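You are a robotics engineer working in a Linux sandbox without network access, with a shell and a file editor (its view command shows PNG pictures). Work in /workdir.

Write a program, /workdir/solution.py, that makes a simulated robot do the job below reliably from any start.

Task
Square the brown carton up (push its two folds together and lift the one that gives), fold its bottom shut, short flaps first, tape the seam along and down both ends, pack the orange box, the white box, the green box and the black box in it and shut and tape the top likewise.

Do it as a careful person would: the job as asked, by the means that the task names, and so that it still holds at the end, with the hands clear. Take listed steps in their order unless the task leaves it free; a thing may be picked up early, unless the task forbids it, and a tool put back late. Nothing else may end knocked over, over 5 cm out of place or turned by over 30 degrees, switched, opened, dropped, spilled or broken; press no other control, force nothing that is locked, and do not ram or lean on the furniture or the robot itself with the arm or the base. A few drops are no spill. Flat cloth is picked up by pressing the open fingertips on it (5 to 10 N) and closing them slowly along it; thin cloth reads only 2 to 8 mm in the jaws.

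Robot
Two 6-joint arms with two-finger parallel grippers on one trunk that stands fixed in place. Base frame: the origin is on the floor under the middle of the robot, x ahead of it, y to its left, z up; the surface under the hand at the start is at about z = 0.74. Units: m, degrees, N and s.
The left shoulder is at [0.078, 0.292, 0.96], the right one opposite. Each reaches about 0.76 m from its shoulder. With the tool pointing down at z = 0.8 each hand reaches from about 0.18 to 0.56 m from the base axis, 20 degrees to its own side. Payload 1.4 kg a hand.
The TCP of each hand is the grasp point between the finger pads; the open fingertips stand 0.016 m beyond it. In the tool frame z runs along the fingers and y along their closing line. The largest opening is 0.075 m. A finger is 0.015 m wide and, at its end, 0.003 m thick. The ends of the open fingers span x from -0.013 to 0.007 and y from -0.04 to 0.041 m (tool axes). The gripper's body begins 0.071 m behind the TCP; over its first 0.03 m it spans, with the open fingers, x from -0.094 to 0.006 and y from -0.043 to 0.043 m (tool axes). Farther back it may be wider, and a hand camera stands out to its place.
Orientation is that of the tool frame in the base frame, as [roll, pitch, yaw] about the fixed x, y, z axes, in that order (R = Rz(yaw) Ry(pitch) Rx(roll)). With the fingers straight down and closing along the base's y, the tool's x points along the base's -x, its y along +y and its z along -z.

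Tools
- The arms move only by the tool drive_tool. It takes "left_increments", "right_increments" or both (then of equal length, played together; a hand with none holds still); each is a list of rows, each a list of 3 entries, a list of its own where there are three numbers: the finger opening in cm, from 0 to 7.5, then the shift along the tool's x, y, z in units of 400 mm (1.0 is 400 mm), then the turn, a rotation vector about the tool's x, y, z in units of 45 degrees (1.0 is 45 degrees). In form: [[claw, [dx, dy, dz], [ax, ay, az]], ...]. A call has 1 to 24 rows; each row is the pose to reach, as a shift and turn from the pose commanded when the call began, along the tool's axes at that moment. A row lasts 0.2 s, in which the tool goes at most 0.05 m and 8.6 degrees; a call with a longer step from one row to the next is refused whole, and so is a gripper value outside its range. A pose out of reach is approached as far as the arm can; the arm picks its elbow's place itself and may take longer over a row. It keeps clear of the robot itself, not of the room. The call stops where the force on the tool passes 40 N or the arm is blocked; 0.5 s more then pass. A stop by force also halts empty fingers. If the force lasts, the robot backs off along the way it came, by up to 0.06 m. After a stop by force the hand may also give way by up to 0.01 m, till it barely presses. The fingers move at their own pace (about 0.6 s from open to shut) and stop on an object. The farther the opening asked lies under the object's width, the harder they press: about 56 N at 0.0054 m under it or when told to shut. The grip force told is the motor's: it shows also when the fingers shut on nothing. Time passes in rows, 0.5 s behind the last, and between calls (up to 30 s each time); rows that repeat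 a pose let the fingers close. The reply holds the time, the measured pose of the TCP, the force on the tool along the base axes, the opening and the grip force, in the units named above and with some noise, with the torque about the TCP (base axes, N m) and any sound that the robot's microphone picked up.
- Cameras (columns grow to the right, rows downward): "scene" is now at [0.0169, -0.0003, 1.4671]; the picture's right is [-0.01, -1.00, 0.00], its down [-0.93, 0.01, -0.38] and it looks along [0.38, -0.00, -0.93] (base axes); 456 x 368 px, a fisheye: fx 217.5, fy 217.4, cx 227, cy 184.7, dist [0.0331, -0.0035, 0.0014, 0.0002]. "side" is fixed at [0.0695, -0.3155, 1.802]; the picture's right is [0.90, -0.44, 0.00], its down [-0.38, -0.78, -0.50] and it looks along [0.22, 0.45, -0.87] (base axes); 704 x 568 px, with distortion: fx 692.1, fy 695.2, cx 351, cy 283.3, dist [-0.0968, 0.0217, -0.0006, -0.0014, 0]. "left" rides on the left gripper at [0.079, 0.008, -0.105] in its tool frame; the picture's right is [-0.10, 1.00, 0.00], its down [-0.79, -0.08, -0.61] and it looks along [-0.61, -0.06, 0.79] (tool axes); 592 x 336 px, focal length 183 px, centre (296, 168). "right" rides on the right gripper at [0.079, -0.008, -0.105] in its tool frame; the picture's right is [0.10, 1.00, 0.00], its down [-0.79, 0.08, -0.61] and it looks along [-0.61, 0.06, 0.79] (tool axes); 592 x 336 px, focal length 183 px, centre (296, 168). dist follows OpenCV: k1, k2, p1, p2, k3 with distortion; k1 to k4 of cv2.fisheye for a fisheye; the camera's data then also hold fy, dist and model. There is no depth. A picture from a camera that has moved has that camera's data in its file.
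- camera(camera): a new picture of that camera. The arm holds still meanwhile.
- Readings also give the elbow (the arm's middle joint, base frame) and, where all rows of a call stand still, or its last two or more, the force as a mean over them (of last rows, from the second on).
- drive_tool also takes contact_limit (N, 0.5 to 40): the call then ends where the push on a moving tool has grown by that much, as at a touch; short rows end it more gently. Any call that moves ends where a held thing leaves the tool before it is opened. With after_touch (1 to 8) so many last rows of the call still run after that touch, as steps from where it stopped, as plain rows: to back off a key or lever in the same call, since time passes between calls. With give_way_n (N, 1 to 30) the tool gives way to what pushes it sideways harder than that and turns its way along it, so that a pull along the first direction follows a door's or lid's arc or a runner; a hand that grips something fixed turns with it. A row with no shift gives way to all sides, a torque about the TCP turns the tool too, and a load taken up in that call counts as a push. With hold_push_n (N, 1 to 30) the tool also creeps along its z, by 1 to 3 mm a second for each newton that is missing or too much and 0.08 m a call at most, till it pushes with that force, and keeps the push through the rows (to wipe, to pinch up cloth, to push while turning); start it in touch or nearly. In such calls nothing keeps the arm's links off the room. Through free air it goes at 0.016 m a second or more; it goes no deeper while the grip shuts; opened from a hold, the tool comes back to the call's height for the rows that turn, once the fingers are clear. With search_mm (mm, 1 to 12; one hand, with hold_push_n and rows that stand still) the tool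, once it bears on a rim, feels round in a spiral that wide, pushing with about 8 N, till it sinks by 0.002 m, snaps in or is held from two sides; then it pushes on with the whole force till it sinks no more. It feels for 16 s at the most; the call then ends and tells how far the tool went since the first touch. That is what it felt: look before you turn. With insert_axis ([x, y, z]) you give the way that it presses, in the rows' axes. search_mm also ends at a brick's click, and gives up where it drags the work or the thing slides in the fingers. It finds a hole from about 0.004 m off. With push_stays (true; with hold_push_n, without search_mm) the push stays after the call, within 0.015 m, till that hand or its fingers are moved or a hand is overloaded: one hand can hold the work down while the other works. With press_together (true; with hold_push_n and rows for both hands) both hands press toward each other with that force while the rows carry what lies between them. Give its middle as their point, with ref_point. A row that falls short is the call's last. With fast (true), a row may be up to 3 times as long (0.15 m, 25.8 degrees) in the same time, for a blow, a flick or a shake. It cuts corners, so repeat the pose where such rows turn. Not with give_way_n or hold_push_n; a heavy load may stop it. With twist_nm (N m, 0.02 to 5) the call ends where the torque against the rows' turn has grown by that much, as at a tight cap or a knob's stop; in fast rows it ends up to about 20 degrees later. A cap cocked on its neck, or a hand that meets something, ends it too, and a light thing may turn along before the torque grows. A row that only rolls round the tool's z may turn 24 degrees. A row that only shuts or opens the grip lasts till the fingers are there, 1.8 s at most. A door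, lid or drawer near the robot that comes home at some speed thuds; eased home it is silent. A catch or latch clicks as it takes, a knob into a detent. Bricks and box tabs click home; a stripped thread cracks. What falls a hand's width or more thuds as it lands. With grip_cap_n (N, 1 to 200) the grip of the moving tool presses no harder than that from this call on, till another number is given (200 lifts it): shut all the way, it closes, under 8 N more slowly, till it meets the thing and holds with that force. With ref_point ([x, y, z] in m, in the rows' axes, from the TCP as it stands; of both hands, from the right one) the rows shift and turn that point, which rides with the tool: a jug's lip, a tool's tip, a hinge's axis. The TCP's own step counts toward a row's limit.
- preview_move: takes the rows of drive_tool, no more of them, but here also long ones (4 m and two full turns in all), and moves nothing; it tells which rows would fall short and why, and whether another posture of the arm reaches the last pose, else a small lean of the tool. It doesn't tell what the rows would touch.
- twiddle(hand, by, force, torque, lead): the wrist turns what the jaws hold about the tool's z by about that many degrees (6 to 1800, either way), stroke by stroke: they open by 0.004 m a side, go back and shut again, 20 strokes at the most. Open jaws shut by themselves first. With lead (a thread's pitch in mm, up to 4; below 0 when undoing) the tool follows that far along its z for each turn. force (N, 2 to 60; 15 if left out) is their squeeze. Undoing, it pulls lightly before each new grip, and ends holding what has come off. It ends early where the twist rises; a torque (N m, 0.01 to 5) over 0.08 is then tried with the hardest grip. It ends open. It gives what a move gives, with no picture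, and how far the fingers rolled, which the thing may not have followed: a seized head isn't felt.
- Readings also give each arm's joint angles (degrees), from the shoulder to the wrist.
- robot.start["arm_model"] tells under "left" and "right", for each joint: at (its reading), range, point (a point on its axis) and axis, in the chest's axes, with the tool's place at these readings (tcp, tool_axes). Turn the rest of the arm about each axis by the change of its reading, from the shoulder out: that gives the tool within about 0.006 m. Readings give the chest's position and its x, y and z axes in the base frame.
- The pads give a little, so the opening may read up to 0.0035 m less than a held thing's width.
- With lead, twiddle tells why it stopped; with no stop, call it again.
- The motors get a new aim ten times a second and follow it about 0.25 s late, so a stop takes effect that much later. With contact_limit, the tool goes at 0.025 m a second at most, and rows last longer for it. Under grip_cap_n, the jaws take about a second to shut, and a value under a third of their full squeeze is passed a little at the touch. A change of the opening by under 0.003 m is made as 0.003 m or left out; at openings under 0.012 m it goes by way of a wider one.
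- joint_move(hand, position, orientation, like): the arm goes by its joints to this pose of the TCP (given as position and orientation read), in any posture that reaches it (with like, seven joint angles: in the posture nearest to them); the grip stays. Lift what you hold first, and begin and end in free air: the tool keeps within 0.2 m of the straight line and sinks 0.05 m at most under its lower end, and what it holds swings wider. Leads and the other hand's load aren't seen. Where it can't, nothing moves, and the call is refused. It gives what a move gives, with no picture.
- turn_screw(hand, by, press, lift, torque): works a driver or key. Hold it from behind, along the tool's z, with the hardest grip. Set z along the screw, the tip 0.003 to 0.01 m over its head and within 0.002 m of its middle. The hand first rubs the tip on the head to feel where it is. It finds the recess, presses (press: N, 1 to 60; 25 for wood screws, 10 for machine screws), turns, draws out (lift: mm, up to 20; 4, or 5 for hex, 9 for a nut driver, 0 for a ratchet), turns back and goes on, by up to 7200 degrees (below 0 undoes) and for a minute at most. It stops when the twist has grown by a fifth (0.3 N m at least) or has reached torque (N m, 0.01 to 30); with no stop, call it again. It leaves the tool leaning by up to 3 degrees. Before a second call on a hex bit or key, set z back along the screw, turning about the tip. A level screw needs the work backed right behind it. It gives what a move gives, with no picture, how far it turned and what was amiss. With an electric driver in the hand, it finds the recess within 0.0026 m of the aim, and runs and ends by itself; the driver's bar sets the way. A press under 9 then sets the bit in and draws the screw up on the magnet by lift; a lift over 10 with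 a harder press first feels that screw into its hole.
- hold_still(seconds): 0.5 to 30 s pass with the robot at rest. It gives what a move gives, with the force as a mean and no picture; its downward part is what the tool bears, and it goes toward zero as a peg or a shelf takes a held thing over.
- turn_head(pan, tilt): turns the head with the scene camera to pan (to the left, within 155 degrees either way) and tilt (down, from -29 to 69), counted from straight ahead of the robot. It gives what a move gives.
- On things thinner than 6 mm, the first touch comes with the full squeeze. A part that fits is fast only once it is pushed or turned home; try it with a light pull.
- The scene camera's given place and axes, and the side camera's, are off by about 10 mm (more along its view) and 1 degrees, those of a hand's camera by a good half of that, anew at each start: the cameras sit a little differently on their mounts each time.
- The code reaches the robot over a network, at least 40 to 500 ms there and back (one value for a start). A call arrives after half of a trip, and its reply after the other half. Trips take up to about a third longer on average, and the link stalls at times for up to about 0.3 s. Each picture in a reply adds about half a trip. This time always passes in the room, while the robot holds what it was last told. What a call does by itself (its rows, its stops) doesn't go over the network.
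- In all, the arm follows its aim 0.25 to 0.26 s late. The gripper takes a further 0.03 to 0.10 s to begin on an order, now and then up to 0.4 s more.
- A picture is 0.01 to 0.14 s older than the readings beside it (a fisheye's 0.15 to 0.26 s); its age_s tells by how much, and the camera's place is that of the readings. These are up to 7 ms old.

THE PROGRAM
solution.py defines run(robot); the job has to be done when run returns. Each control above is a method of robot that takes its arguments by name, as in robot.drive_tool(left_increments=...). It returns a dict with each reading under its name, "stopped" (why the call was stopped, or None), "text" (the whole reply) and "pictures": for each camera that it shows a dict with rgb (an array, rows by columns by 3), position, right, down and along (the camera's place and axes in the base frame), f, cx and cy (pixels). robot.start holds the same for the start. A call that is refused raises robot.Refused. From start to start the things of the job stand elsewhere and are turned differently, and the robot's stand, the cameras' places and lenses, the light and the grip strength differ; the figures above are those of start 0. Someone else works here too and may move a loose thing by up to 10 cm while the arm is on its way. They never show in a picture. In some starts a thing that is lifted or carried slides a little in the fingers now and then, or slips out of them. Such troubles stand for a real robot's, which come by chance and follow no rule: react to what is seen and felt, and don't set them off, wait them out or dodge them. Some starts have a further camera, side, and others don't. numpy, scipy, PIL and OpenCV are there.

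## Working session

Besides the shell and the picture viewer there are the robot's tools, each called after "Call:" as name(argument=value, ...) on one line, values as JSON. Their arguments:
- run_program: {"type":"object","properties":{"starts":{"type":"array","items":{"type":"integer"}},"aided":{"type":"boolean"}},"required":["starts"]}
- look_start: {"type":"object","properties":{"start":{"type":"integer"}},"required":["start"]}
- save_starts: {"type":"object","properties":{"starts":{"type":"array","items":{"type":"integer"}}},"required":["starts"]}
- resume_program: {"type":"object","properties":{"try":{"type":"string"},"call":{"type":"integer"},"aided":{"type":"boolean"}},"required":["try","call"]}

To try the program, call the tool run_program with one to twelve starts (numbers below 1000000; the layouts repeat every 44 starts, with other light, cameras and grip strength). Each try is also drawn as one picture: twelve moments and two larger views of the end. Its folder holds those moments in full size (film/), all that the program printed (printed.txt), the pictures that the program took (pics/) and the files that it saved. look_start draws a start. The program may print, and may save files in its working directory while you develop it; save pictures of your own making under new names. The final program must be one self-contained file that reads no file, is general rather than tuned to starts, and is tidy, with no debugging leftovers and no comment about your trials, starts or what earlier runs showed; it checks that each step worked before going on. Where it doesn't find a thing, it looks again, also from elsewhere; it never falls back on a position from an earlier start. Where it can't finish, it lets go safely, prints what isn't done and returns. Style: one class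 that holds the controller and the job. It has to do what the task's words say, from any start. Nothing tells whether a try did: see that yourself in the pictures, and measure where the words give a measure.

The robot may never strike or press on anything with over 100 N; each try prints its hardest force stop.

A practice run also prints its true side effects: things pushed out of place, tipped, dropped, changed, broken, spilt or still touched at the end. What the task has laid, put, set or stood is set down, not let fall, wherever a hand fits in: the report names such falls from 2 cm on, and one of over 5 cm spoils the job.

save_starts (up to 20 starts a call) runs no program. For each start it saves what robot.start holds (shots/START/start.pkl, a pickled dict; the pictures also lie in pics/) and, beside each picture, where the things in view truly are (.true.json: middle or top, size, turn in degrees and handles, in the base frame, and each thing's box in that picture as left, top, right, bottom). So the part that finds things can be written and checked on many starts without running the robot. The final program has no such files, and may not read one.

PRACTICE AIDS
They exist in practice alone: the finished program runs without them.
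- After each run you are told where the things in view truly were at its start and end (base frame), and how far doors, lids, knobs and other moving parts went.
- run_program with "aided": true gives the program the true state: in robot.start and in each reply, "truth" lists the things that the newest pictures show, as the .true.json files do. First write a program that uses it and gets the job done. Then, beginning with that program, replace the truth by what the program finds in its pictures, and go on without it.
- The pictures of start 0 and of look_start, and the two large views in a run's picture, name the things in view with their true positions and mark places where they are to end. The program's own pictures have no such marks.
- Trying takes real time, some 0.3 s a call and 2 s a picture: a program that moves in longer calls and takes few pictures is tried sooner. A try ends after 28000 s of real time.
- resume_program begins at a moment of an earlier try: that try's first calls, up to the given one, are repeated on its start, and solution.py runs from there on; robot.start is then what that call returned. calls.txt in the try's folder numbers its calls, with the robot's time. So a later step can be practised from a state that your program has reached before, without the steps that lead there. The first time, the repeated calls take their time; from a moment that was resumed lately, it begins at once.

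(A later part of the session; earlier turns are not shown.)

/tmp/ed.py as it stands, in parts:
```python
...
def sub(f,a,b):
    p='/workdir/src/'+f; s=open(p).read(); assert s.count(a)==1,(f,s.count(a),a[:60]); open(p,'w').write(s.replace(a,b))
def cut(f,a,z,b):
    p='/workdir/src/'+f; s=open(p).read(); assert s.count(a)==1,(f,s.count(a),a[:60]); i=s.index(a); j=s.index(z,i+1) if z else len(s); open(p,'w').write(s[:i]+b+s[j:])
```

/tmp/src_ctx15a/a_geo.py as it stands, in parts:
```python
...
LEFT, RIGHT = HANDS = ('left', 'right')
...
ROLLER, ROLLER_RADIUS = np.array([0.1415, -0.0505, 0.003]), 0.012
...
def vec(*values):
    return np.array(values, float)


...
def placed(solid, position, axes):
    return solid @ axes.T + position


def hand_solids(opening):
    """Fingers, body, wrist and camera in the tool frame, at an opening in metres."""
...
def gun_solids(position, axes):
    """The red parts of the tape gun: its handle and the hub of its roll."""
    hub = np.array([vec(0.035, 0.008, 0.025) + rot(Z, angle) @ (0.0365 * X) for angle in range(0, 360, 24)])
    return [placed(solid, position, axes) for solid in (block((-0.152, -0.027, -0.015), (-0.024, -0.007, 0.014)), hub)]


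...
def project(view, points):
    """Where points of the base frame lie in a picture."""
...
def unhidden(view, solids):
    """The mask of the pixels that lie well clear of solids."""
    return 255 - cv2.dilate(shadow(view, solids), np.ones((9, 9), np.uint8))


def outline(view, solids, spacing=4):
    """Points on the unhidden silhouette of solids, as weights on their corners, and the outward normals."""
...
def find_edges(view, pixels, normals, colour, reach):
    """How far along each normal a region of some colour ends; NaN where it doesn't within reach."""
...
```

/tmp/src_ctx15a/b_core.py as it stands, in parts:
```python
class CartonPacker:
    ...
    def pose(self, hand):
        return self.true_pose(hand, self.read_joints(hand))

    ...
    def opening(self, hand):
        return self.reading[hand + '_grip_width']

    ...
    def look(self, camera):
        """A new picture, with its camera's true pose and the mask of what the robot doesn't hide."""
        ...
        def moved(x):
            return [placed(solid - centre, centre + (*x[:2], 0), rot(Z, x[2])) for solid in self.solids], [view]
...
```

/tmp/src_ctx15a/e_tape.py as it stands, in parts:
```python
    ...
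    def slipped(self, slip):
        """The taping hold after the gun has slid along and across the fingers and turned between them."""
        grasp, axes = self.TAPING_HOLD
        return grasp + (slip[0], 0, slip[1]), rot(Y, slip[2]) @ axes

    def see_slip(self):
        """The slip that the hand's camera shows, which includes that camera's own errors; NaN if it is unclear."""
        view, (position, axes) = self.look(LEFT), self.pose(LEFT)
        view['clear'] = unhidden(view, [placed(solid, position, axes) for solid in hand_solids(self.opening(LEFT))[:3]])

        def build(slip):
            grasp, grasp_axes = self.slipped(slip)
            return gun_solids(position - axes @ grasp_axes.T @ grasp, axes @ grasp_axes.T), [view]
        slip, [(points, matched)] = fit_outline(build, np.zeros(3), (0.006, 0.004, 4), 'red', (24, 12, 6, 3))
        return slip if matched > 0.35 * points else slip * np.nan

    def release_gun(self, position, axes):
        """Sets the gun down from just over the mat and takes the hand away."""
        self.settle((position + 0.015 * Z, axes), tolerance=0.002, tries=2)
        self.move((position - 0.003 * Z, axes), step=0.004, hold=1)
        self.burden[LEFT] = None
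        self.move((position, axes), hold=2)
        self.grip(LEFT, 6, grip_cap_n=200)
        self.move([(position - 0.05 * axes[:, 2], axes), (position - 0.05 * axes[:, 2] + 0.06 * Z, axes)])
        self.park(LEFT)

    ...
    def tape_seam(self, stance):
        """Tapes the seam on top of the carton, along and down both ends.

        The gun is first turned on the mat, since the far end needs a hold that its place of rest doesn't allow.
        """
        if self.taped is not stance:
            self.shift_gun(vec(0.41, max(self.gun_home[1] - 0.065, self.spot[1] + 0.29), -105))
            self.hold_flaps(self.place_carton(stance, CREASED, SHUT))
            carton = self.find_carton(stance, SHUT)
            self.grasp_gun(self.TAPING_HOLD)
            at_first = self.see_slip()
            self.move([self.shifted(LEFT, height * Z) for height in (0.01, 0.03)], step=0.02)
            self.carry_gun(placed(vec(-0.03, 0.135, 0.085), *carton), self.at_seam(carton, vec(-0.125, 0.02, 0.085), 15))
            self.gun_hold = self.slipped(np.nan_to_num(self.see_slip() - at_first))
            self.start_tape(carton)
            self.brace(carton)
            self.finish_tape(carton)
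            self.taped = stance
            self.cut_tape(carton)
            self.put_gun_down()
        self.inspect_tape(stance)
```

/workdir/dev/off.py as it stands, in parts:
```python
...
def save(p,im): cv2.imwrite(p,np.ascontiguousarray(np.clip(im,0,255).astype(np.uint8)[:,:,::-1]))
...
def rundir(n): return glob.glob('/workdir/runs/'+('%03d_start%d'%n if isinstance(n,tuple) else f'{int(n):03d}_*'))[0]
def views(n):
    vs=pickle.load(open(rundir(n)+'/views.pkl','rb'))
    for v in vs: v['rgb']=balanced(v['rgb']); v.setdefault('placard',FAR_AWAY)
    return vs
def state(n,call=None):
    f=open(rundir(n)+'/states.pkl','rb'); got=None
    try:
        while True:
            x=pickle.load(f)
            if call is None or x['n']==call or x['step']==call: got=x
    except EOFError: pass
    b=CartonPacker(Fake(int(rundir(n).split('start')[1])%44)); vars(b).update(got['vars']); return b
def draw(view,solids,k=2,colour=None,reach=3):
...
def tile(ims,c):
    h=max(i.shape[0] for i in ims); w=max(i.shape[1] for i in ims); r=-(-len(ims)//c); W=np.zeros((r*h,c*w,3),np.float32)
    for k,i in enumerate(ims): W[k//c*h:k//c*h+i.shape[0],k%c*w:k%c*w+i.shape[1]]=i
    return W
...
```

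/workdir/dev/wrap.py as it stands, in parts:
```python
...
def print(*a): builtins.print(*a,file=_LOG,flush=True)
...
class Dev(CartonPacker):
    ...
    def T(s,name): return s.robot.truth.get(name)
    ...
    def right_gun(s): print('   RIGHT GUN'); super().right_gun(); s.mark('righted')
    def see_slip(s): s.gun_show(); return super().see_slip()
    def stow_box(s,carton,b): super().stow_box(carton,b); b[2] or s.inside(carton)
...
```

```bash
cd /workdir && cat > /tmp/d2.py <<'E'
exec(open('/workdir/dev/off.py').read())
run=(81,38); vs=[v for v in views(run) if 'see_slip' in v['why']]
print([v['n'] for v in vs]); R={x['n']:x['r'] for x in map(json.loads,open(rundir(run)+'/calls.jsonl'))}
ims=[]
for v in [vs[i] for i in (0,1,5,6)]:
    b=state(run,v['n']); b.reading=R[v['n']-1]; position,axes=b.pose(LEFT)
    v['clear']=unhidden(v,[placed(s,position,axes) for s in hand_solids(b.opening(LEFT))[:3]])
    grasp,ga=b.slipped((0,0,0))
    ims.append(draw(v,gun_solids(position-axes@ga.T@grasp,axes@ga.T),1.5 and 2,'red')[:,150:1050])
save('/tmp/a.png',tile(ims,2))
E
python3 /tmp/d2.py; sed -n '/^def gun_solids/,/^def gun_ly/p;/^def find_edges/,/^def locate/p' src/a_geo.py
```

```text
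[345, 349, 442, 491, 495, 591, 595, 870, 874, 972, 976]
def gun_solids(position, axes):
    """The red parts of the tape gun: its handle and the hub of its roll."""
    hub = np.array([vec(0.035, 0.008, 0.025) + rot(Z, angle) @ (0.0365 * X) for angle in range(0, 360, 24)])
    return [placed(solid, position, axes) for solid in (block((-0.152, -0.027, -0.015), (-0.024, -0.007, 0.014)), hub)]


def gun_lying(x, y, yaw):
def find_edges(view, pixels, normals, colour, reach):
    """How far along each normal a region of some colour ends; NaN where it doesn't within reach."""
    steps = np.arange(-reach - 4, reach + 4.1, 0.5)
    probes = pixels[:, None] + normals[:, None] * steps[:, None]
    strips = sample(view['rgb'], probes)
    fall = -gaussian_filter1d(strips @ COLOURS[colour][3], 1.6, axis=1, order=1)
    inside = is_colour(strips, colour)
    clear = sample(view['clear'], probes) > 0
    ends = (np.roll(inside, 4, 1) | np.roll(inside, 7, 1)) & ~np.roll(inside, -7, 1) & np.roll(clear, -4, 1)
    peaks = (fall >= np.roll(fall, 1, 1)) & (fall >= np.roll(fall, -1, 1)) & (fall > 2.5) & (np.abs(steps) <= reach)
    score = fall * (ends & peaks) / (1 + (steps / reach) ** 2)
    rows, best = np.arange(len(pixels)), score.argmax(1)
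    before, at, after = (fall[rows, best + k] for k in (-1, 0, 1))
    offsets = steps[best] + 0.25 * (after - before) / np.maximum(2 * at - before - after, 1e-6)
    return np.where(score[rows, best] > 0, offsets, np.nan)


def fit_outline(build, start, spread, colour, reaches, extra=lambda x: ()):
    """Fits the parameters of build(x) -> (solids, views) so that the silhouettes lie on the pictures' edges.

    Spread is how far each parameter may be off its start; extra(x) gives further, weighted residuals.
    Returns the parameters and, for each view, its number of silhouette points and of those on an edge.
    """
    start, spread = np.asarray(start, float), np.asarray(spread, float)
    change = np.zeros(len(start))
    for reach in reaches:
        solids, views = build(start + change * spread)
        marks, counts = [], []
        for view in views:
            weights, normals = outline(view, solids)
            pixels = project(view, weights @ np.concatenate(solids))
            offsets = find_edges(view, pixels, normals, colour, reach) if len(pixels) else np.zeros(0)
            found = ~np.isnan(offsets)
            marks.append((weights[found], normals[found], (pixels + normals * offsets[:, None])[found]))
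            counts.append((len(offsets), np.sum(np.abs(offsets[found]) < 1.2)))

        def misses(change):
            x = start + change * spread
            solids, views = build(x)
            corners = np.concatenate(solids)
            return np.concatenate([np.sum((project(view, weights @ corners) - edges) * normals, axis=1)
                                   for view, (weights, normals, edges) in zip(views, marks)] + [extra(x)])

        miss = misses(change)
        slopes = np.array([(misses(change + 0.01 * e) - miss) / 0.01 for e in np.eye(len(start))]).T
        step, edge_count = np.zeros(len(start)), sum(len(mark[0]) for mark in marks)
        for tolerance in np.geomspace(reach, max(0.5, reach / 8), 5):
            trust = 0.5 / (1 + ((miss + slopes @ step) / tolerance) ** 2)
            trust[edge_count:] = 1
            step = -np.linalg.solve(slopes.T * trust @ slopes + np.eye(len(start)), slopes.T * trust @ miss + change)
        change += step
    return start + change * spread, np.array(counts)


def level_grid(x, y, height, half, cell):
    steps = np.arange(-half, half + 1) * cell
    return np.dstack([*np.meshgrid(x + steps, y + steps, indexing='ij'), np.full((len(steps),) * 2, height)])


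def find_placard(view):
    """The obstacle that begins at the foot of the wide white card of instructions, if one stands on the bench."""
    places = level_grid(0.75, 0.05, TABLE, 120, 0.003)
    white = is_colour(sample(view['rgb'], project(view, places)), 'white')
    _, labels, extents, _ = cv2.connectedComponentsWithStats(white.astype(np.uint8))
    widths = extents[1:, cv2.CC_STAT_WIDTH]
    if widths.max(initial=0) < 60:
        return FAR_AWAY
    card = labels == 1 + widths.argmax()
    foot = places[card.argmax(0), np.arange(len(card))][card.any(0)]
    x, y, _ = foot[foot[:, 0] < np.median(foot[:, 0]) + 0.045].T
    slope, offset = siegelslopes(x, y)
    axes = rot(Z, -np.degrees(np.arctan(slope)))
    middle = vec(offset + slope * y.mean(), y.mean(), 0) + 0.2 * axes[:, 0]
    return (*middle[:2], bearing(axes[:, 0]), TABLE), vec(0.4, np.ptp(y), 0.4)


def search(view, shape, colour, guess, reach, yaws, cell=0.003, core=slice(None)):
    """The (x, y, yaw) near a guess at which the solids shape(x, y, yaw) best match a colour, and a score up to 1.

    The core solids should have the colour, and nothing should have it just outside all the solids.
    """
    corners = np.concatenate(shape(*guess[:2], 0))
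    half, play = int(np.linalg.norm(np.ptp(corners, axis=0)) / 1.5 / cell) + 8, int(reach / cell)
    places = level_grid(*guess[:2], np.concatenate(shape(*guess[:2], 0)[core])[:, 2].mean(), half + play, cell)
    pixels = project(view, places)
    votes = np.where(is_colour(sample(view['rgb'], pixels), colour), 1, -1) * (sample(view['clear'], pixels) > 0)
    found = []
    for yaw in yaws:
        solids = shape(*guess[:2], yaw)
        inside, whole = (sample(shadow(view, part), pixels[play:-play, play:-play]) // 128
                         for part in (solids[core], solids))
        rim = cv2.dilate(whole, np.ones((7, 7))) - whole
        pattern = inside / max(inside.sum(), 1) - rim / max(rim.sum(), 1)
        scores = cv2.matchTemplate(votes.astype(np.float32), pattern.astype(np.float32) / 2, cv2.TM_CCORR)
        scores[covers(view['placard'], places[half:-half, half:-half], 0.02)] = -1
        row, column = np.unravel_index(scores.argmax(), scores.shape)
        found.append((scores.max(), *places[row + half, column + half, :2], yaw))
    score, *pose = max(found)
    return vec(*pose), score


def locate(view, shape, colour, guess, reach, turn, core=slice(None)):
```

View /tmp/a.png

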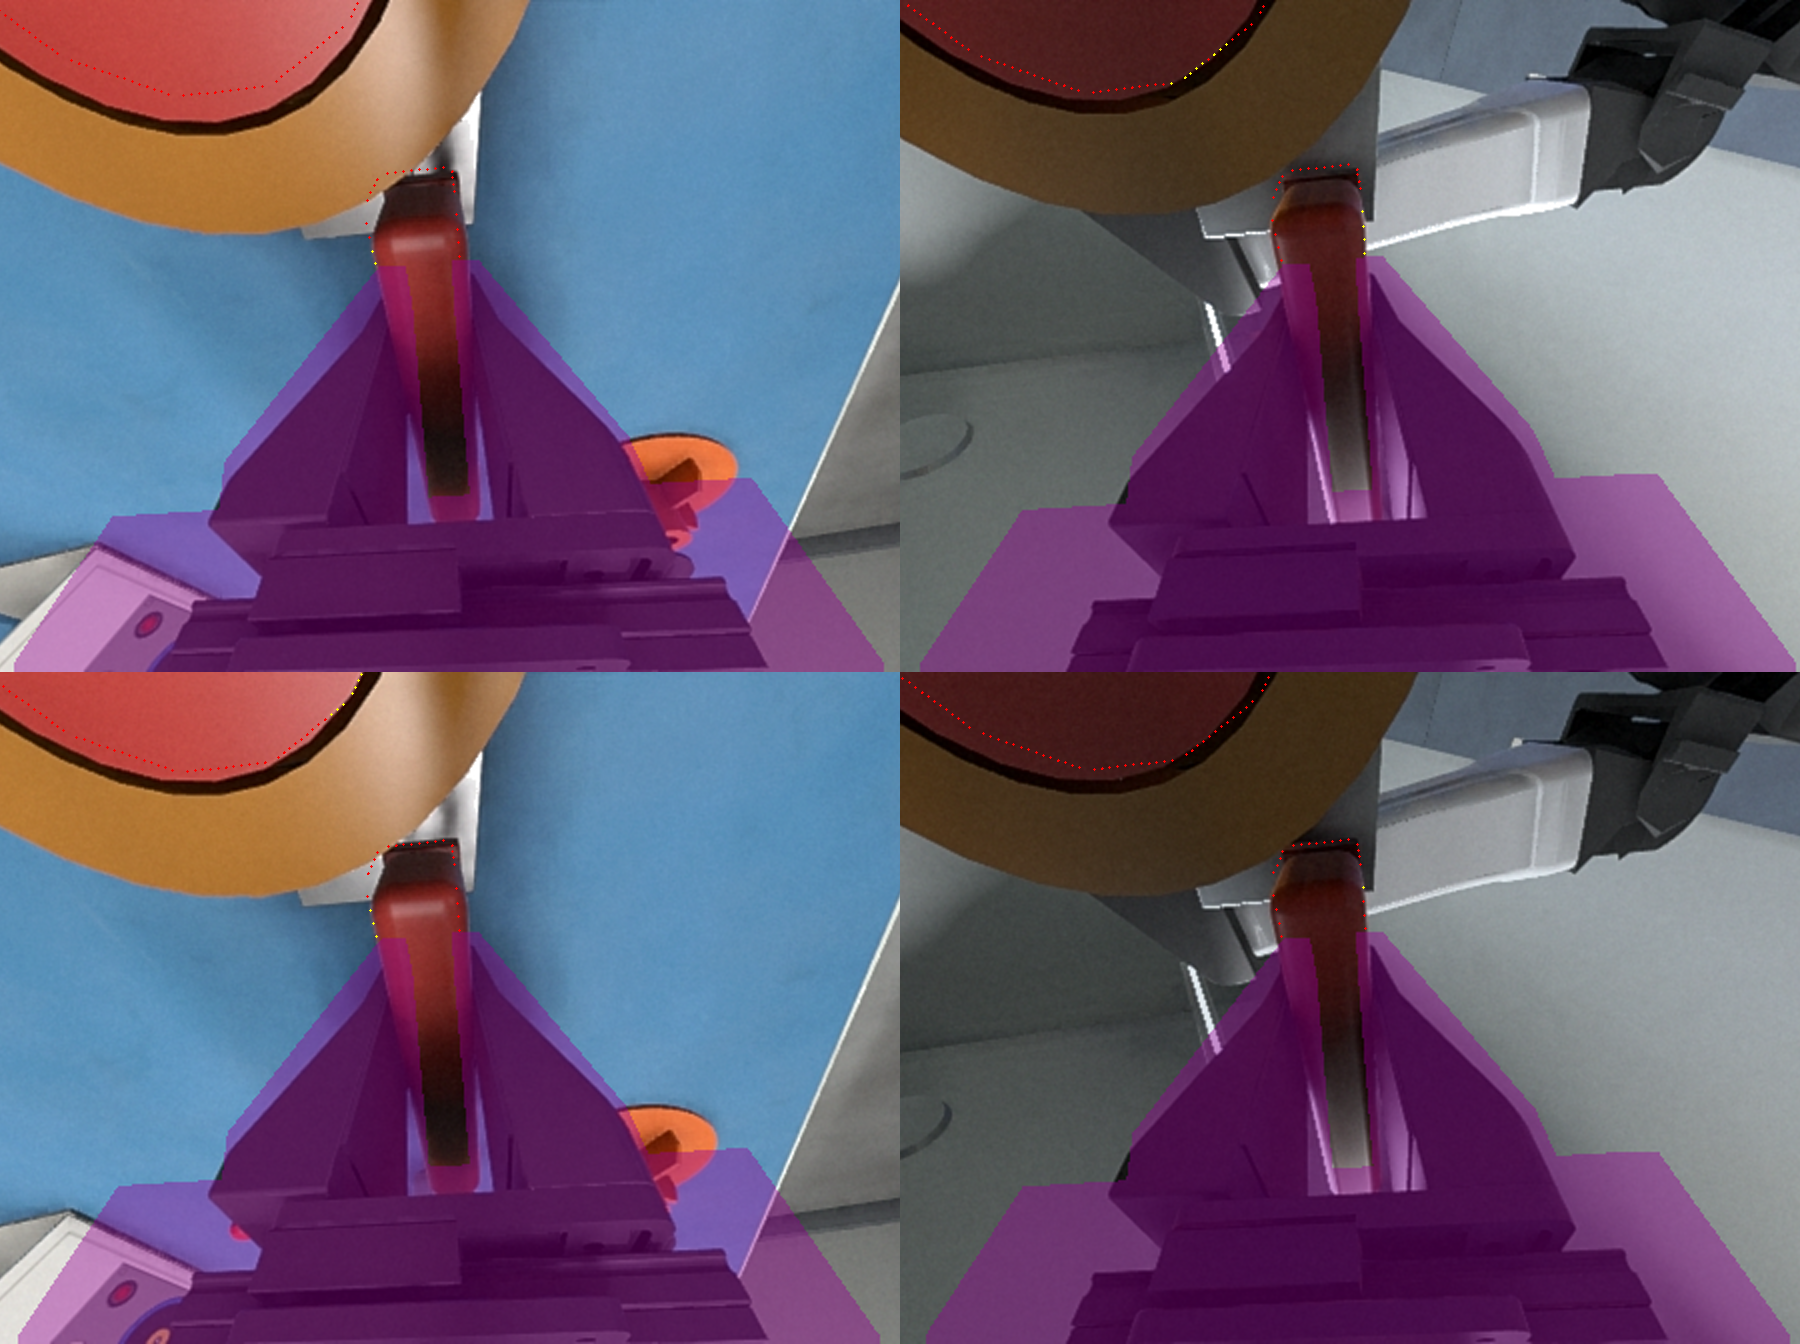

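```bash
cd /workdir && python3 - <<'E'
import glob,re
for f in sorted(glob.glob('runs/07[0-9]_*/log.txt')+glob.glob('runs/08[01]_*/log.txt')):
    L=open(f,errors='replace').read().split('\n')
    for i,l in enumerate(L):
        if l.startswith('== MARK held'):
            g=[re.sub(r'\s+',' ',x.replace('gun left','T').replace('gunfit','fit')).replace('. ',' ').replace('.]',']') for x in L[i-5:i] if re.match(r'   gun',x)]
            print(f[5:16],' '.join(g[-5:] if '081' in f else g[-3:])[:210])
E
```

```text
072_start1/  gun right [-5 2 -3] [-6 2 -2]
072_start1/  gun right [-3 2 -2] [-4 3 -1]
074_start0/  fit [ 0.409 0.313 -104.36 ] [88 71]  T [ -3 -4 -13] [-3 -4 -6]
074_start0/  fit [ 0.41 0.314 -104.754] [89 70]  T [-3 -3 -6] [-4 -3 -6]
074_start11  fit [ 0.408 0.226 -104.115] [88 74]  T [-1 4 -2] [-2 5 -0]
074_start11  fit [ 0.407 0.224 -103.037] [87 72]  T [ 0 5 -2] [-1 5 -0]
074_start2/  fit [ 0.408 0.376 -104.087] [85 67]  T [-2 -1 -8] [-2 0 -5]
074_start25  fit [ 0.409 0.225 -104.241] [86 71]  T [ 2 4 -4] [ 0 5 -4]
074_start27  fit [ 0.416 0.267 -104.223] [87 61]  T [-4 -0 3] [-5 -1 3]
074_start27  fit [ 0.418 0.264 -104.018] [87 62]  T [-6 -0 3] [-5 -1 3]
074_start34  fit [ 0.41 0.374 -104.622] [90 56]  T [1 6 3] [1 5 4]
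074_start34  fit [ 0.408 0.37 -104.163] [86 54]  T [3 6 4] [3 6 3]
074_start4/  fit [ 0.409 0.364 -94.277] [85 70]  T [ -0 -3 -10] [-1 -2 -4]
074_start4/  fit [ 0.409 0.371 -103.684] [85 69]  T [ -1 -2 -11] [-2 -1 -3]
080_start20  T [-1 1 2] [-2 2 1]  fit [0.002 0 0.071] [8 7]  T [1 1 2] [0 2 1]
080_start29  T [-0 -1 -1] [-1 -2 -2]  fit [-0.002 0 -0.732] [7 7]  T [-2 -1 0] [-3 -2 -2]
080_start29  T [-2 -1 -2] [-2 -0 -3]  fit [-0.001 0 -0.209] [11 10]  T [-3 -1 -2] [-3 -0 -3]
080_start3/  T [1 3 2] [1 2 2]  fit [-0.005 -0 -0.329] [5 4]  T [-4 2 2] [-4 2 2]
080_start36  T [ 1 -2 -3] [ 0 -0 2]  fit [-0.009 -0.001 -0.59 ] [9 5]  T [-8 -3 -4] [-8 -0 1]
080_start36  T [-5 -2 0] [-6 -1 2]  fit [-0.005 -0.001 0.829] [9 5]  T [-10 -2 -1] [-10 -1 2]
080_start36  T [-4 -2 -1] [-6 -0 2]  fit [-0.003 -0.001 2.789] [14 9]  T [-8 -3 -6] [-9 -0 2]
080_start36  T [-6 -1 1] [-8 1 2]  fit [-0.002 -0.001 1.924] [13 5]  T [-6 -2 0] [-8 1 2]
080_start36  T [-5 -1 -1] [-6 -0 2]  fit [-0.003 -0 -0.375] [14 4]  T [-5 -2 -2] [-6 -0 2]
080_start41  T [-1 5 2] [-2 5 0]  fit [ 0.011 0.001 -0.061] [11 3]  T [-1 5 2] [-2 5 0]
080_start41  T [-0 7 2] [-1 6 1]  fit [-0.004 0 -1.176] [12 0]  T [-0 7 2] [-1 6 1]
080_start9/  T [-0 -1 0] [-1 1 2]  fit [-0.001 0 -0.313] [9 1]  T [-1 -1 0] [-2 0 1]
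080_start9/  T [-1 -3 -0] [-2 -1 1]  fit [0 0 0] [14 0]  T [-1 -3 -0] [-2 -1 1]
081_start19  T [3 1 0] [2 3 0]  fit [-0.003 -0.001 -0.078] [97 80]  T [ 2 -0 -1] [ 1 0 -2]  fit [-0.003 -0.001 -0.466] [97 79]  T [ 3 -0 -1] [ 2 0 -2]
081_start19  T [-2 0 1] [-2 2 1]  fit [-0.002 -0.005 -0.668] [100 73]  T [ 2 -2 -1] [ 1 0 -3]  fit [-0.001 -0.001 0.39 ] [98 78]  T [ 2 -2 2] [1 0 2]
081_start20  T [-1 1 -0] [-2 2 0]  fit [ 0 -0.007 -1.834] [93 49]  T [-2 1 2] [-2 2 1]  fit [ 0.001 -0.004 -1.552] [95 72]  T [0 0 4] [-1 2 4]
081_start20  T [-2 0 0] [-3 2 1]  fit [ 0 -0.003 0.299] [94 44]  T [-1 1 3] [-1 2 2]  fit [ 0.001 -0.002 -0.502] [97 79]  T [-0 1 4] [-1 2 2]
081_start3/  T [-1 4 -0] [-0 3 -0]  fit [-0.002 -0.007 -1.314] [88 54]  T [ 3 2 -2] [3 1 1]  fit [-0.003 -0.004 -2.601] [87 54]  T [3 2 2] [1 2 4]
081_start3/  T [ 1 4 -0] [1 3 0]  fit [-0.002 -0.01 -3.202] [87 53]  T [3 2 0] [ 3 0 -1]  fit [-0.003 -0.005 -0.688] [88 60]  T [2 1 1] [1 0 5]
081_start38  T [-0 -4 0] [-1 -2 -0]  fit [ 0.009 -0.015 -9.625] [82 50]  T [-6 -2 -5] [-6 -3 1]  fit [ 0.001 -0.004 -0.01 ] [79 44]  T [-16 -2 -2] [-14 -3 19]
081_start38  T [ 3 -3 0] [ 2 -2 -0]  fit [ 0.006 -0.014 -8.914] [76 44]  T [-4 -3 -2] [-5 -2 -1]  fit [-0.001 -0.004 1.816] [81 33]  T [-11 -3 -2] [-10 -2 16]
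081_start38  T [ 1 -4 0] [ 0 -3 0]  fit [ 0.007 -0.015 -9.736] [77 47]  T [-5 -3 -2] [-6 -2 0]  fit [ 0 -0.002 2.664] [86 25]  T [-5 -3 -2] [-6 -2 0]
081_start38  T [ 1 -3 0] [ 0 -2 -0]  fit [ 0.009 -0.015 -9.772] [80 46]  T [-7 -1 -2] [-7 -0 -0]  fit [ 0.002 -0.003 1.842] [88 35]  T [-15 -1 -1] [-14 -0 19]
081_start38  T [ 1 -4 -0] [ 0 -2 -1]  fit [ 0.008 -0.015 -9.737] [79 47]  T [-6 -2 -3] [-7 -2 -2]  fit [ 0.001 -0.004 1.79 ] [85 28]  T [-6 -2 -3] [-7 -2 -2]
081_start44  T [ 0 -3 -0] [-1 -2 0]  fit [ 0.001 -0.008 -2.923] [96 52]  T [-2 2 -6] [-2 2 -6]  fit [ 0.002 -0.006 -2.201] [100 54]  T [-1 1 -5] [-2 2 -4]
081_start44  T [ 2 -3 -0] [ 1 -2 -0]  fit [-0 -0.006 -1.824] [95 57]  T [ 1 2 -3] [ 0 3 -5]  fit [-0.001 -0.004 -1.601] [97 67]  T [ 1 0 -2] [ 1 3 -4]
081_start45  T [-3 -0 1] [-4 0 1]  fit [ 0.001 -0.002 0.317] [100 78]  T [-4 2 0] [-4 2 0]  fit [ 0.002 -0.003 -1.146] [97 74]  T [-3 1 1] [-4 2 -2]
081_start45  T [-1 -1 -1] [-1 0 -1]  fit [ 0 -0.002 0.242] [99 73]  T [-2 1 1] [-3 1 1]  fit [ 0.001 -0.001 -0.027] [97 71]  T [-1 1 2] [-2 1 2]
081_start48  T [ 1 -0 -0] [-0 1 -0]  fit [ 0.001 -0.005 -1.715] [91 49]  T [-1 -1 -3] [-3 1 -3]  fit [ 0.001 -0.007 -2.176] [93 51]  T [-1 -1 -5] [-3 1 -5]
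081_start48  T [-1 -1 -0] [-1 1 0]  fit [ 0.003 -0.004 -1.474] [91 65]  T [-3 -1 -2] [-5 1 -2]  fit [ 0.002 -0.008 -2.413] [94 50]  T [-3 -1 -5] [-5 1 -6]
081_start69  T [-2 -0 -0] [-2 1 0]  fit [ 0.001 -0.003 -0.938] [92 51]  T [-3 -2 -3] [-3 -0 -3]  fit [ 0.001 -0 -0.338] [97 68]  T [-3 -2 -1] [-3 -0 -0]
081_start69  T [-3 1 0] [-3 1 0]  fit [ 0 -0.005 -1.409] [94 61]  T [-2 -2 -2] [-3 -1 -2]  fit [ 0.001 -0.004 -1.161] [95 71]  T [-2 -2 -0] [-2 -1 -0]
081_start72  T [-1 1 1] [-1 1 1]  fit [-0.001 -0.008 -0.811] [99 37]  T [-2 0 4] [-2 -0 4]  fit [ 0 -0.002 2.029] [101 43]  T [-2 -1 6] [-2 -0 11]
081_start72  T [-0 0 2] [-1 1 2]  fit [-0.001 -0.009 -1.638] [99 42]  T [-1 0 1] [-1 -0 2]  fit [-0 -0.003 1.927] [100 41]  T [-1 0 4] [-1 -0 11]
081_start81  T [-1 2 0] [-2 1 1]  fit [-0.002 -0.005 -1.344] [92 60]  T [ 2 3 -2] [ 1 2 -2]  fit [-0.001 -0.004 -1.675] [91 63]  T [ 3 3 -1] [ 2 2 -1]
```

```bash
cd /workdir && cat > /tmp/e.py <<'E'
exec(open('/workdir/dev/ed.py').read())
cut('e_tape.py','    def see_slip(self):','    def release_gun(','''    def held_gun(self, view, slip):
        """The gun's solids, in the frame of a picture from the hand that holds it."""
        (position, axes), (grasp, grasp_axes) = view['hand'], self.slipped(slip)
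        return gun_solids(position - axes @ grasp_axes.T @ grasp, axes @ grasp_axes.T)

    def see_slip(self, earlier):
        """The gun's slip since an earlier picture of the hand's camera, told by how far its edges have moved."""
        spread, solids = vec(0.005, 0.004, 3), self.held_gun(earlier, np.zeros(3))
        earlier['clear'] = unhidden(earlier, [placed(solid, *earlier['hand']) for solid in hand_solids(0.022)[:3]])
        weights, normals = outline(earlier, solids)
        pixels, *moved = (project(earlier, weights @ np.concatenate(self.held_gun(earlier, slip)))
                          for slip in (np.zeros(3), *np.diag(spread)))
        before, after = (find_edges(dict(earlier, rgb=view['rgb']), pixels, normals, 'red', 40)
                         for view in (earlier, self.look(LEFT)))
        found = ~np.isnan(after - before)
        slopes, shifts = np.sum((moved - pixels) * normals, axis=2).T[found], (after - before)[found]
        slip = np.zeros(3)
        for tolerance in (20, 10, 5, 2, 1):
            trust = 0.05 / (1 + ((slopes @ slip - shifts) / tolerance) ** 2)
            slip = np.linalg.solve(slopes.T * trust @ slopes + np.eye(3), slopes.T * trust @ shifts)
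        return slip * spread

''')
sub('e_tape.py',"at_first = self.see_slip()","at_first = dict(self.look(LEFT), hand=self.pose(LEFT))")
sub('e_tape.py',"self.slipped(np.nan_to_num(self.see_slip() - at_first))","self.slipped(self.see_slip(at_first))")
E
python3 /tmp/e.py; cat > /tmp/d2.py <<'E'
exec(open('/workdir/dev/off.py').read())
for s in (38,19,20,3,44,45,48,69,72,81):
  run=(81,s); vs=[v for v in views(run) if 'see_slip' in v['why']]
  R={x['n']:x['r'] for x in map(json.loads,open(rundir(run)+'/calls.jsonl'))}
  for v,w in zip(vs,vs[1:]):
    if w['n']-v['n']>6: continue
    b=state(run,v['n']); b.reading=R[v['n']-1]; b.look=lambda c:w
    sl=b.see_slip(dict(v,hand=b.pose(LEFT)))
    g,A=b.slipped(sl); g0,A0=b.TAPING_HOLD
    print(s,v['n'],(sl*(1000,1000,1)).round(1),'roller',(((ROLLER-g)@A-(ROLLER-g0)@A0)*1000).round(1))
E
python3 /tmp/d2.py
```

```text
38 345 [-1.9  1.3 -1.8] roller [1.9 0.  7.7]
38 491 [-0.3 -0.6 -0. ] roller [ 0.3  0.  -0.5]
38 591 [-0.  -0.2 -0. ] roller [0. 0. 0.]
38 870 [ 0.  -0.1 -0.1] roller [-0.   0.   0.4]
38 972 [-0.2 -0.6 -0.1] roller [ 0.3  0.  -0.1]
19 337 [-0.1 -1.  -0.6] roller [0.1 0.  1. ]
19 617 [-0.  -0.6 -0.5] roller [0.  0.  1.1]
20 311 [ 0.  -0.3 -0.1] roller [0.  0.  0.1]
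20 571 [-0.2 -1.3 -0.6] roller [0.2 0.  0.7]
3 335 [-0.6  1.3 -1.9] roller [0.5 0.  8.1]
3 681 [ 0.  -0.1 -0. ] roller [-0.   0.   0.1]
44 256 [-0.  -0.2 -0. ] roller [ 0.   0.  -0.1]
44 517 [-0.2 -1.  -0.3] roller [0.2 0.  0.1]
45 273 [-0.3 -1.4 -0.7] roller [0.3 0.  1. ]
45 536 [-0.1 -1.  -0.5] roller [0.1 0.  0.7]
48 296 [-0.  -0.1 -0. ] roller [ 0.  0. -0.]
48 652 [-0.2 -0.6 -0.2] roller [0.2 0.  0.2]
69 246 [-0.1 -0.9 -0.4] roller [0.1 0.  0.6]
69 573 [ 0.  -0.2 -0.1] roller [-0.   0.   0.2]
72 310 [ 0.   0.  -0.2] roller [-0.   0.   0.6]
72 587 [ 0.  -0.1 -0.1] roller [-0.   0.   0.2]
81 290 [-0.3 -1.1 -0.4] roller [0.3 0.  0.5]
```

```bash
cd /workdir && sed -i 's/    def see_slip(s): s.gun_show(); return super().see_slip()/    def see_slip(s,v): s.gun_show(); r=super().see_slip(v); print("   slip",(r*(1000,1000,1)).round(1)); return r/' dev/wrap.py; for p in "48 425 470" "69 405 440" "3 528 590" "45 170 185"; do set -- $p; echo "== $1"; awk -v a=$2 -v b=$3 '/^#[0-9]+|^== MARK/{match($0,/[0-9]+/); n=substr($0,RSTART,RLENGTH)+0; if($2=="MARK")n=$5} n>=a-45&&n<=b' runs/081_start$1/log.txt | grep -av "carton \[\|confirm" | cut -c1-150 | tail -22; done
```

```text
== 48
== MARK over call 383 t=767
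   BRING BACK
   pick orange right [0.    0.    0.    0.014] 0.0463 True
   pick orange right [10.     0.     0.015  0.019] 0.0462 True
   in carton ('orange', [-55, -10, 7], 0, 0)
   in carton ('orange', [-64, -8, 7], -2, 0)
== MARK orange call 435 t=855
   unseen white right
   pick white right [10.     0.     0.015  0.019] 0.0659 False
#439 FAILED white | the white box was missed | load_box<pack_box
#439  l[0.165 0.527 0.997] F[ 0.  0. -0.] r[ 0.275 -0.548  0.88 ] F[-2.  1. -1.]  [0.365, 0.029, 0.787] 23.0 90
   unseen white right
   pick white right [10.     0.     0.015  0.019] 0.0659 False
#455 FAILED white | the white box was missed | load_box<pack_box
#455  l[0.163 0.525 0.996] F[1. 1. 1.] r[ 0.274 -0.548  0.881] F[-0. -0.  1.]  [0.365, 0.029, 0.787] 23.0 90
   pick white right [10.     0.     0.015  0.019] 0.0462 True
   in carton ('orange', [-61, -9, 7], -2, 0) ('white', [7, -10, 4], 0, 0)
== 69
#371 STOPPED stopped in row 12 (left hand): the force on the tool changed by as much as was asked; the commanded pose now l
   cover 0.00
== MARK over call 375 t=829
   pick orange right [10.     0.     0.015  0.019] 0.0461 True
   in carton ('orange', [-55, -13, 7], 3, 0)
   in carton ('orange', [-61, -12, 7], -2, 0)
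== MARK orange call 409 t=896
   pick white right [10.     0.     0.015  0.019] 0.075 False
#419 FAILED white | the white box was missed | load_box<pack_box
#419  l[0.173 0.522 0.995] F[ 0.  0. -0.] r[ 0.347 -0.349  0.876] F[ 0.  0. -1.] backB=90 leftB=90 [0.341, -0.009, 0.787] 21.0 90
   pick white right [10.     0.     0.015  0.019] 0.0461 True
   in carton ('orange', [-61, -12, 7], -2, 0) ('white', [9, -13, 4], 1, 0)
== 3
== MARK white call 486 t=968
   pick green right [10.     0.     0.015  0.019] 0.0454 True
   in carton ('orange', [-59, -14, 7], 0, 0) ('white', [6, -14, 4], 2, 0) ('green', [-54, -7, 41], 2, 0)
   in carton ('orange', [-60, -14, 7], 0, 0) ('white', [6, -14, 4], 2, 0) ('green', [-67, -4, 41], -4, 0)
== MARK green call 521 t=1028
   pick black right [10.     0.     0.015  0.019] 0.0454 True
#532 STOPPED stopped in row 1 (right hand): the held thing left the tool; the commanded pose is now the measured one
#532 FAILED black | stopped in row 1 (right hand): the held thing left the tool; the commanded pose is now the | play<play<move<stow_box<stow_box<load
#532  l[0.166 0.523 0.996] F[-1.  0. -0.] r[ 0.398 -0.38   0.828] F[ 1. -0.  0.] backB=90 leftB=90 rightB=90 [0.341, 0.017, 0.787] 22.0 90
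   BRING BACK
   pick black right [0.    0.    0.    0.014] 0.0454 True
   pick black right [10.     0.     0.015  0.019] 0.0751 False
#574 FAILED black | the black box was missed | load_box<pack_box
#574  l[0.166 0.521 0.995] F[1. 0. 1.] r[ 0.389 -0.306  0.876] F[ 1.  1. -1.] backB=90 leftB=90 right wall=88 rightB=90 [0.341, 0.017, 0.787] 22.0 90
   pick black right [10.     0.     0.015  0.019] 0.0452 True
   in carton ('orange', [-60, -14, 7], 0, 0) ('white', [6, -14, 4], 2, 0) ('green', [-67, -4, 41], -4, 0) ('black', [-4, -8, 38], 1, 0)
== 45
== MARK lined call 145 t=243
#176 STOPPED stopped in row 5 (right hand): the force on the tool passed its limit at 40 N (the readings are from after the
```

```bash
cd /workdir && cat dev/dry2.py; cat dev/mock.py; sed -n '/^def links/,/^def arm_with/p' src/a_geo.py
```

```text
exec(open('/workdir/dev/mock.py').read())
def rig(x=0.382,y=-0.04,yaw=25,gy=None):
    b=mocked(26); b.spot=vec(x,y,yaw); gy=gy or y+0.38; b.gun_home=vec(0.42,gy,8); b.low.clear(); b.out=[]; b.path=[]
    pl=b.play
    def play(rows,**k):
        n=max(map(len,rows.values()))
        for i in range(n): b.path.append({h:forward(h,rows[h][i][0]) if h in rows else b.command[h] for h in HANDS})
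        pl(rows,**k)
    b.play=play
    for n in ('confirm_carton','wait','check_hold'): setattr(b,n,lambda *a:None)
    def rep(t,gap=True):
        g=min((hgap(p[LEFT],p[RIGHT]) for p in b.path[::2] if np.linalg.norm(p[LEFT][0]-p[RIGHT][0])<0.25),default=99) if gap else ''
        pt=min((plate(p[h]) for p in b.path[::2] for h in HANDS if p[h][0][0]<0.33),default=99)
        b.out.append('%s %s g%s p%s'%(t,'/'.join('%d'%min((x[0] for x in b.low if x[1]==h),default=99) for h in HANDS),g,pt)); 
        if V: b.rep(t)
        b.low.clear(); b.path.clear()
    b.r=rep
    def fc(stance,*s): b.solids=stance(x,y,yaw,0,s[0]); b.skew=0; return frame_of(b.solids,yaw)
    def plf(hand,carton,steadying):
        b.follow([{hand:b.at_long_flap(hand,carton,a,f,0.05),OTHER[hand]:steadying(f*np.cos(np.radians(a)))} for a,f in ((-10,0),(10,4),(20,6),(45,5),(60,5),(75,5),(90,5))])
    b.push_long_flap=plf; b.bear_down=lambda h,f,F:b.move(**{h:f(0)}) or 0
    b.find_carton=fc; b.find_tube=lambda:vec(np.clip(x,0.35,0.43),gy-0.31,0); b.opening=lambda h:0.022 if h==LEFT else 0.047
    return b
def dry(y,x=0.382,yaw=25,gy=None):
    b=rig(x,y,yaw,gy); rep=b.r; fc=b.find_carton
    b.stand_up(); rep('stand'); b.fold_short_flaps(); rep('short')
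    b.fold_short_flaps=lambda:None; b.fold_bottom(); rep('long')
    for stance in (on_flaps,upright):
        c=fc(stance,SHUT); b.hold_flaps(c); rep('hold')
        b.gun_place=vec(0.41, max(b.gun_home[1] - 0.065, b.spot[1] + 0.29), -105); b.gun_hold=b.TAPING_HOLD
        b.swing(b.at_lying_gun(b.gun_place,b.gun_hold,0.03)); b.carry_gun(placed(vec(-0.03, 0.135, 0.085), *c), b.at_seam(c, vec(-0.125, 0.02, 0.085), 15)); rep('carry')
        b.move([b.at_seam(c,vec(*p),l) for *p,l in ((-0.13,0,0.07,15),(-0.13,0,-0.005,15),(-0.111,0,0.06,15),(-0.04,0,0.06,15))]); b.brace(c)
        b.move([b.at_seam(c,vec(*p),l) for *p,l in ((0.08,0,0.06,42),(0.12,0,0.06,42),(0.111,0,0.008,42))],step=0.01); b.steer=0; b.cut_tape(c); rep('tape')
        b.put_gun_down(); rep('down')
    b.park(*HANDS); b.roll_over(on_flaps); rep('roll')
    c=fc(upright,ALL_UP); b.lower=lambda h,*a:b.move(**{h:b.shifted(h,-0.014*Z)}); b.holds_box=lambda *a:True; gaps=[]
    for berth in b.BERTHS:
        b.swing(right=b.at_box(vec(0.38,-0.4,0,0.81),10,0,0.015,0.019)); b.path.clear(); b.stow_box(c,berth); gaps.append(min(sgap(p[RIGHT],b.solids,0.048) for p in b.path))
        if berth[2]: b.path.clear(); b.push_home(c,berth[1]); gaps.append(min(sgap(p[RIGHT],b.solids) for p in b.path))
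    rep('pack %s'%gaps); b.park(*HANDS); b.fold_top(); rep('top')
    print(x,y,yaw,' | '.join(b.out),flush=True)
V=False
if sys.argv[0].endswith('dry2.py'):
    dry(-0.04); dry(-0.11,gy=0.23); dry(-0.04,0.362,30); dry(-0.04,0.402,20)
exec(open('/workdir/dev/off.py').read())
def mocked(st=26):
    b=CartonPacker(Fake(st)); b.low=[]
    def play(rows,**k):
        for h in rows:
            m=min(min(*(q-RANGES[:,0]),*(RANGES[:,1]-q),inverse(h,*forward(h,q))[1]) for q,c in rows[h]); b.low.append((round(m,1),h,rows[h][-1][0].round()))
            p,R=forward(h,rows[h][-1][0]); b.command[h]=(p,R)
            b.reading=dict(b.reading); b.reading[h+'_position']=p; b.reading[h+'_orientation']=Rotation.from_matrix(R).as_euler('xyz',degrees=True)
    b.play=play; b.show=b.gun_show=b.look=b.wait=lambda *a:None; b.park(*HANDS)
    def rep(t): print(t,[min((x for x in b.low if x[1]==h),key=lambda x:x[0],default=None) for h in HANDS]); b.low.clear()
    b.rep=rep; return b
from scipy.spatial import ConvexHull
def sdist(P,S):
    e=ConvexHull(S).equations; return (P@e[:,:3].T+e[:,3]).max(1).min()
def hgap(pl,pr,ol=0,orr=0):
    a=min(sdist(placed(hand_points(ol),*pl[:2]),placed(s,*pr[:2])) for s in hand_solids(orr))
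    return round(1000*min(a,min(sdist(placed(hand_points(orr),*pr[:2]),placed(s,*pl[:2])) for s in hand_solids(ol))))
def sgap(p,solids,o=0): return round(1000*min(sdist(placed(hand_points(o),*p[:2]),s) for s in solids))
def plate(p): return sgap(p,[block((0,-0.4,0.86),(0.16,0.4,0.9))])
def links(hand, q):
    """The shoulder, elbow, two wrist points and TCP at some joint angles, and the tool's axes."""
    side = SIDE[hand]
    steps = ((rot(Z, -side * q[0]), SHOULDER * X), (rot(Y, q[1]), UPPER_ARM * Z), (rot(Y, q[2]), FOREARM),
             (rot(Y, q[3]), WRIST * Z), (rot(X, side * (90 - q[4])) @ rot(Z, -side * q[5]), TOOL))
    points, axes = [arm_base(hand)], np.eye(3)
    for joint, link in steps:
        axes = axes @ joint
        points.append(points[-1] + axes @ link)
    return points[1:], axes


def forward(hand, q):
    points, axes = links(hand, q)
    return points[-1], axes


def inverse(hand, position, axes):
    """The joint angles for a pose, and the reach (in mm) that the arm has left there."""
    side = SIDE[hand]
    wrist = position - axes @ TOOL - arm_base(hand)
    heading = bearing(wrist)
    local = rot(Z, -heading) @ axes
    pitch = (np.arctan2(local[0, 2], local[2, 2]) + 0.4 * np.pi) % (2 * np.pi) - 0.4 * np.pi
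    out = np.hypot(*wrist[:2]) - SHOULDER - WRIST * np.sin(pitch)
    up = wrist[2] - WRIST * np.cos(pitch)
    forearm, span = np.linalg.norm(FOREARM), np.hypot(out, up)
    bend = np.arccos(np.clip((span ** 2 - UPPER_ARM ** 2 - forearm ** 2) / (2 * UPPER_ARM * forearm), -1, 1))
    shoulder = np.arctan2(out, up) - np.arctan2(forearm * np.sin(bend), UPPER_ARM + forearm * np.cos(bend))
    elbow = bend + np.arctan2(-FOREARM[0], FOREARM[2])
    q = np.degrees([0, shoulder, elbow, pitch - shoulder - elbow,
                    np.pi / 2 + side * np.arcsin(np.clip(local[1, 2], -1, 1)),
                    -side * np.arctan2(local[1, 0], local[1, 1])])
    q[0] = -side * heading
    return q, (UPPER_ARM + forearm - span) * 1000


def arm_with_errors(hand, q, errors):
```

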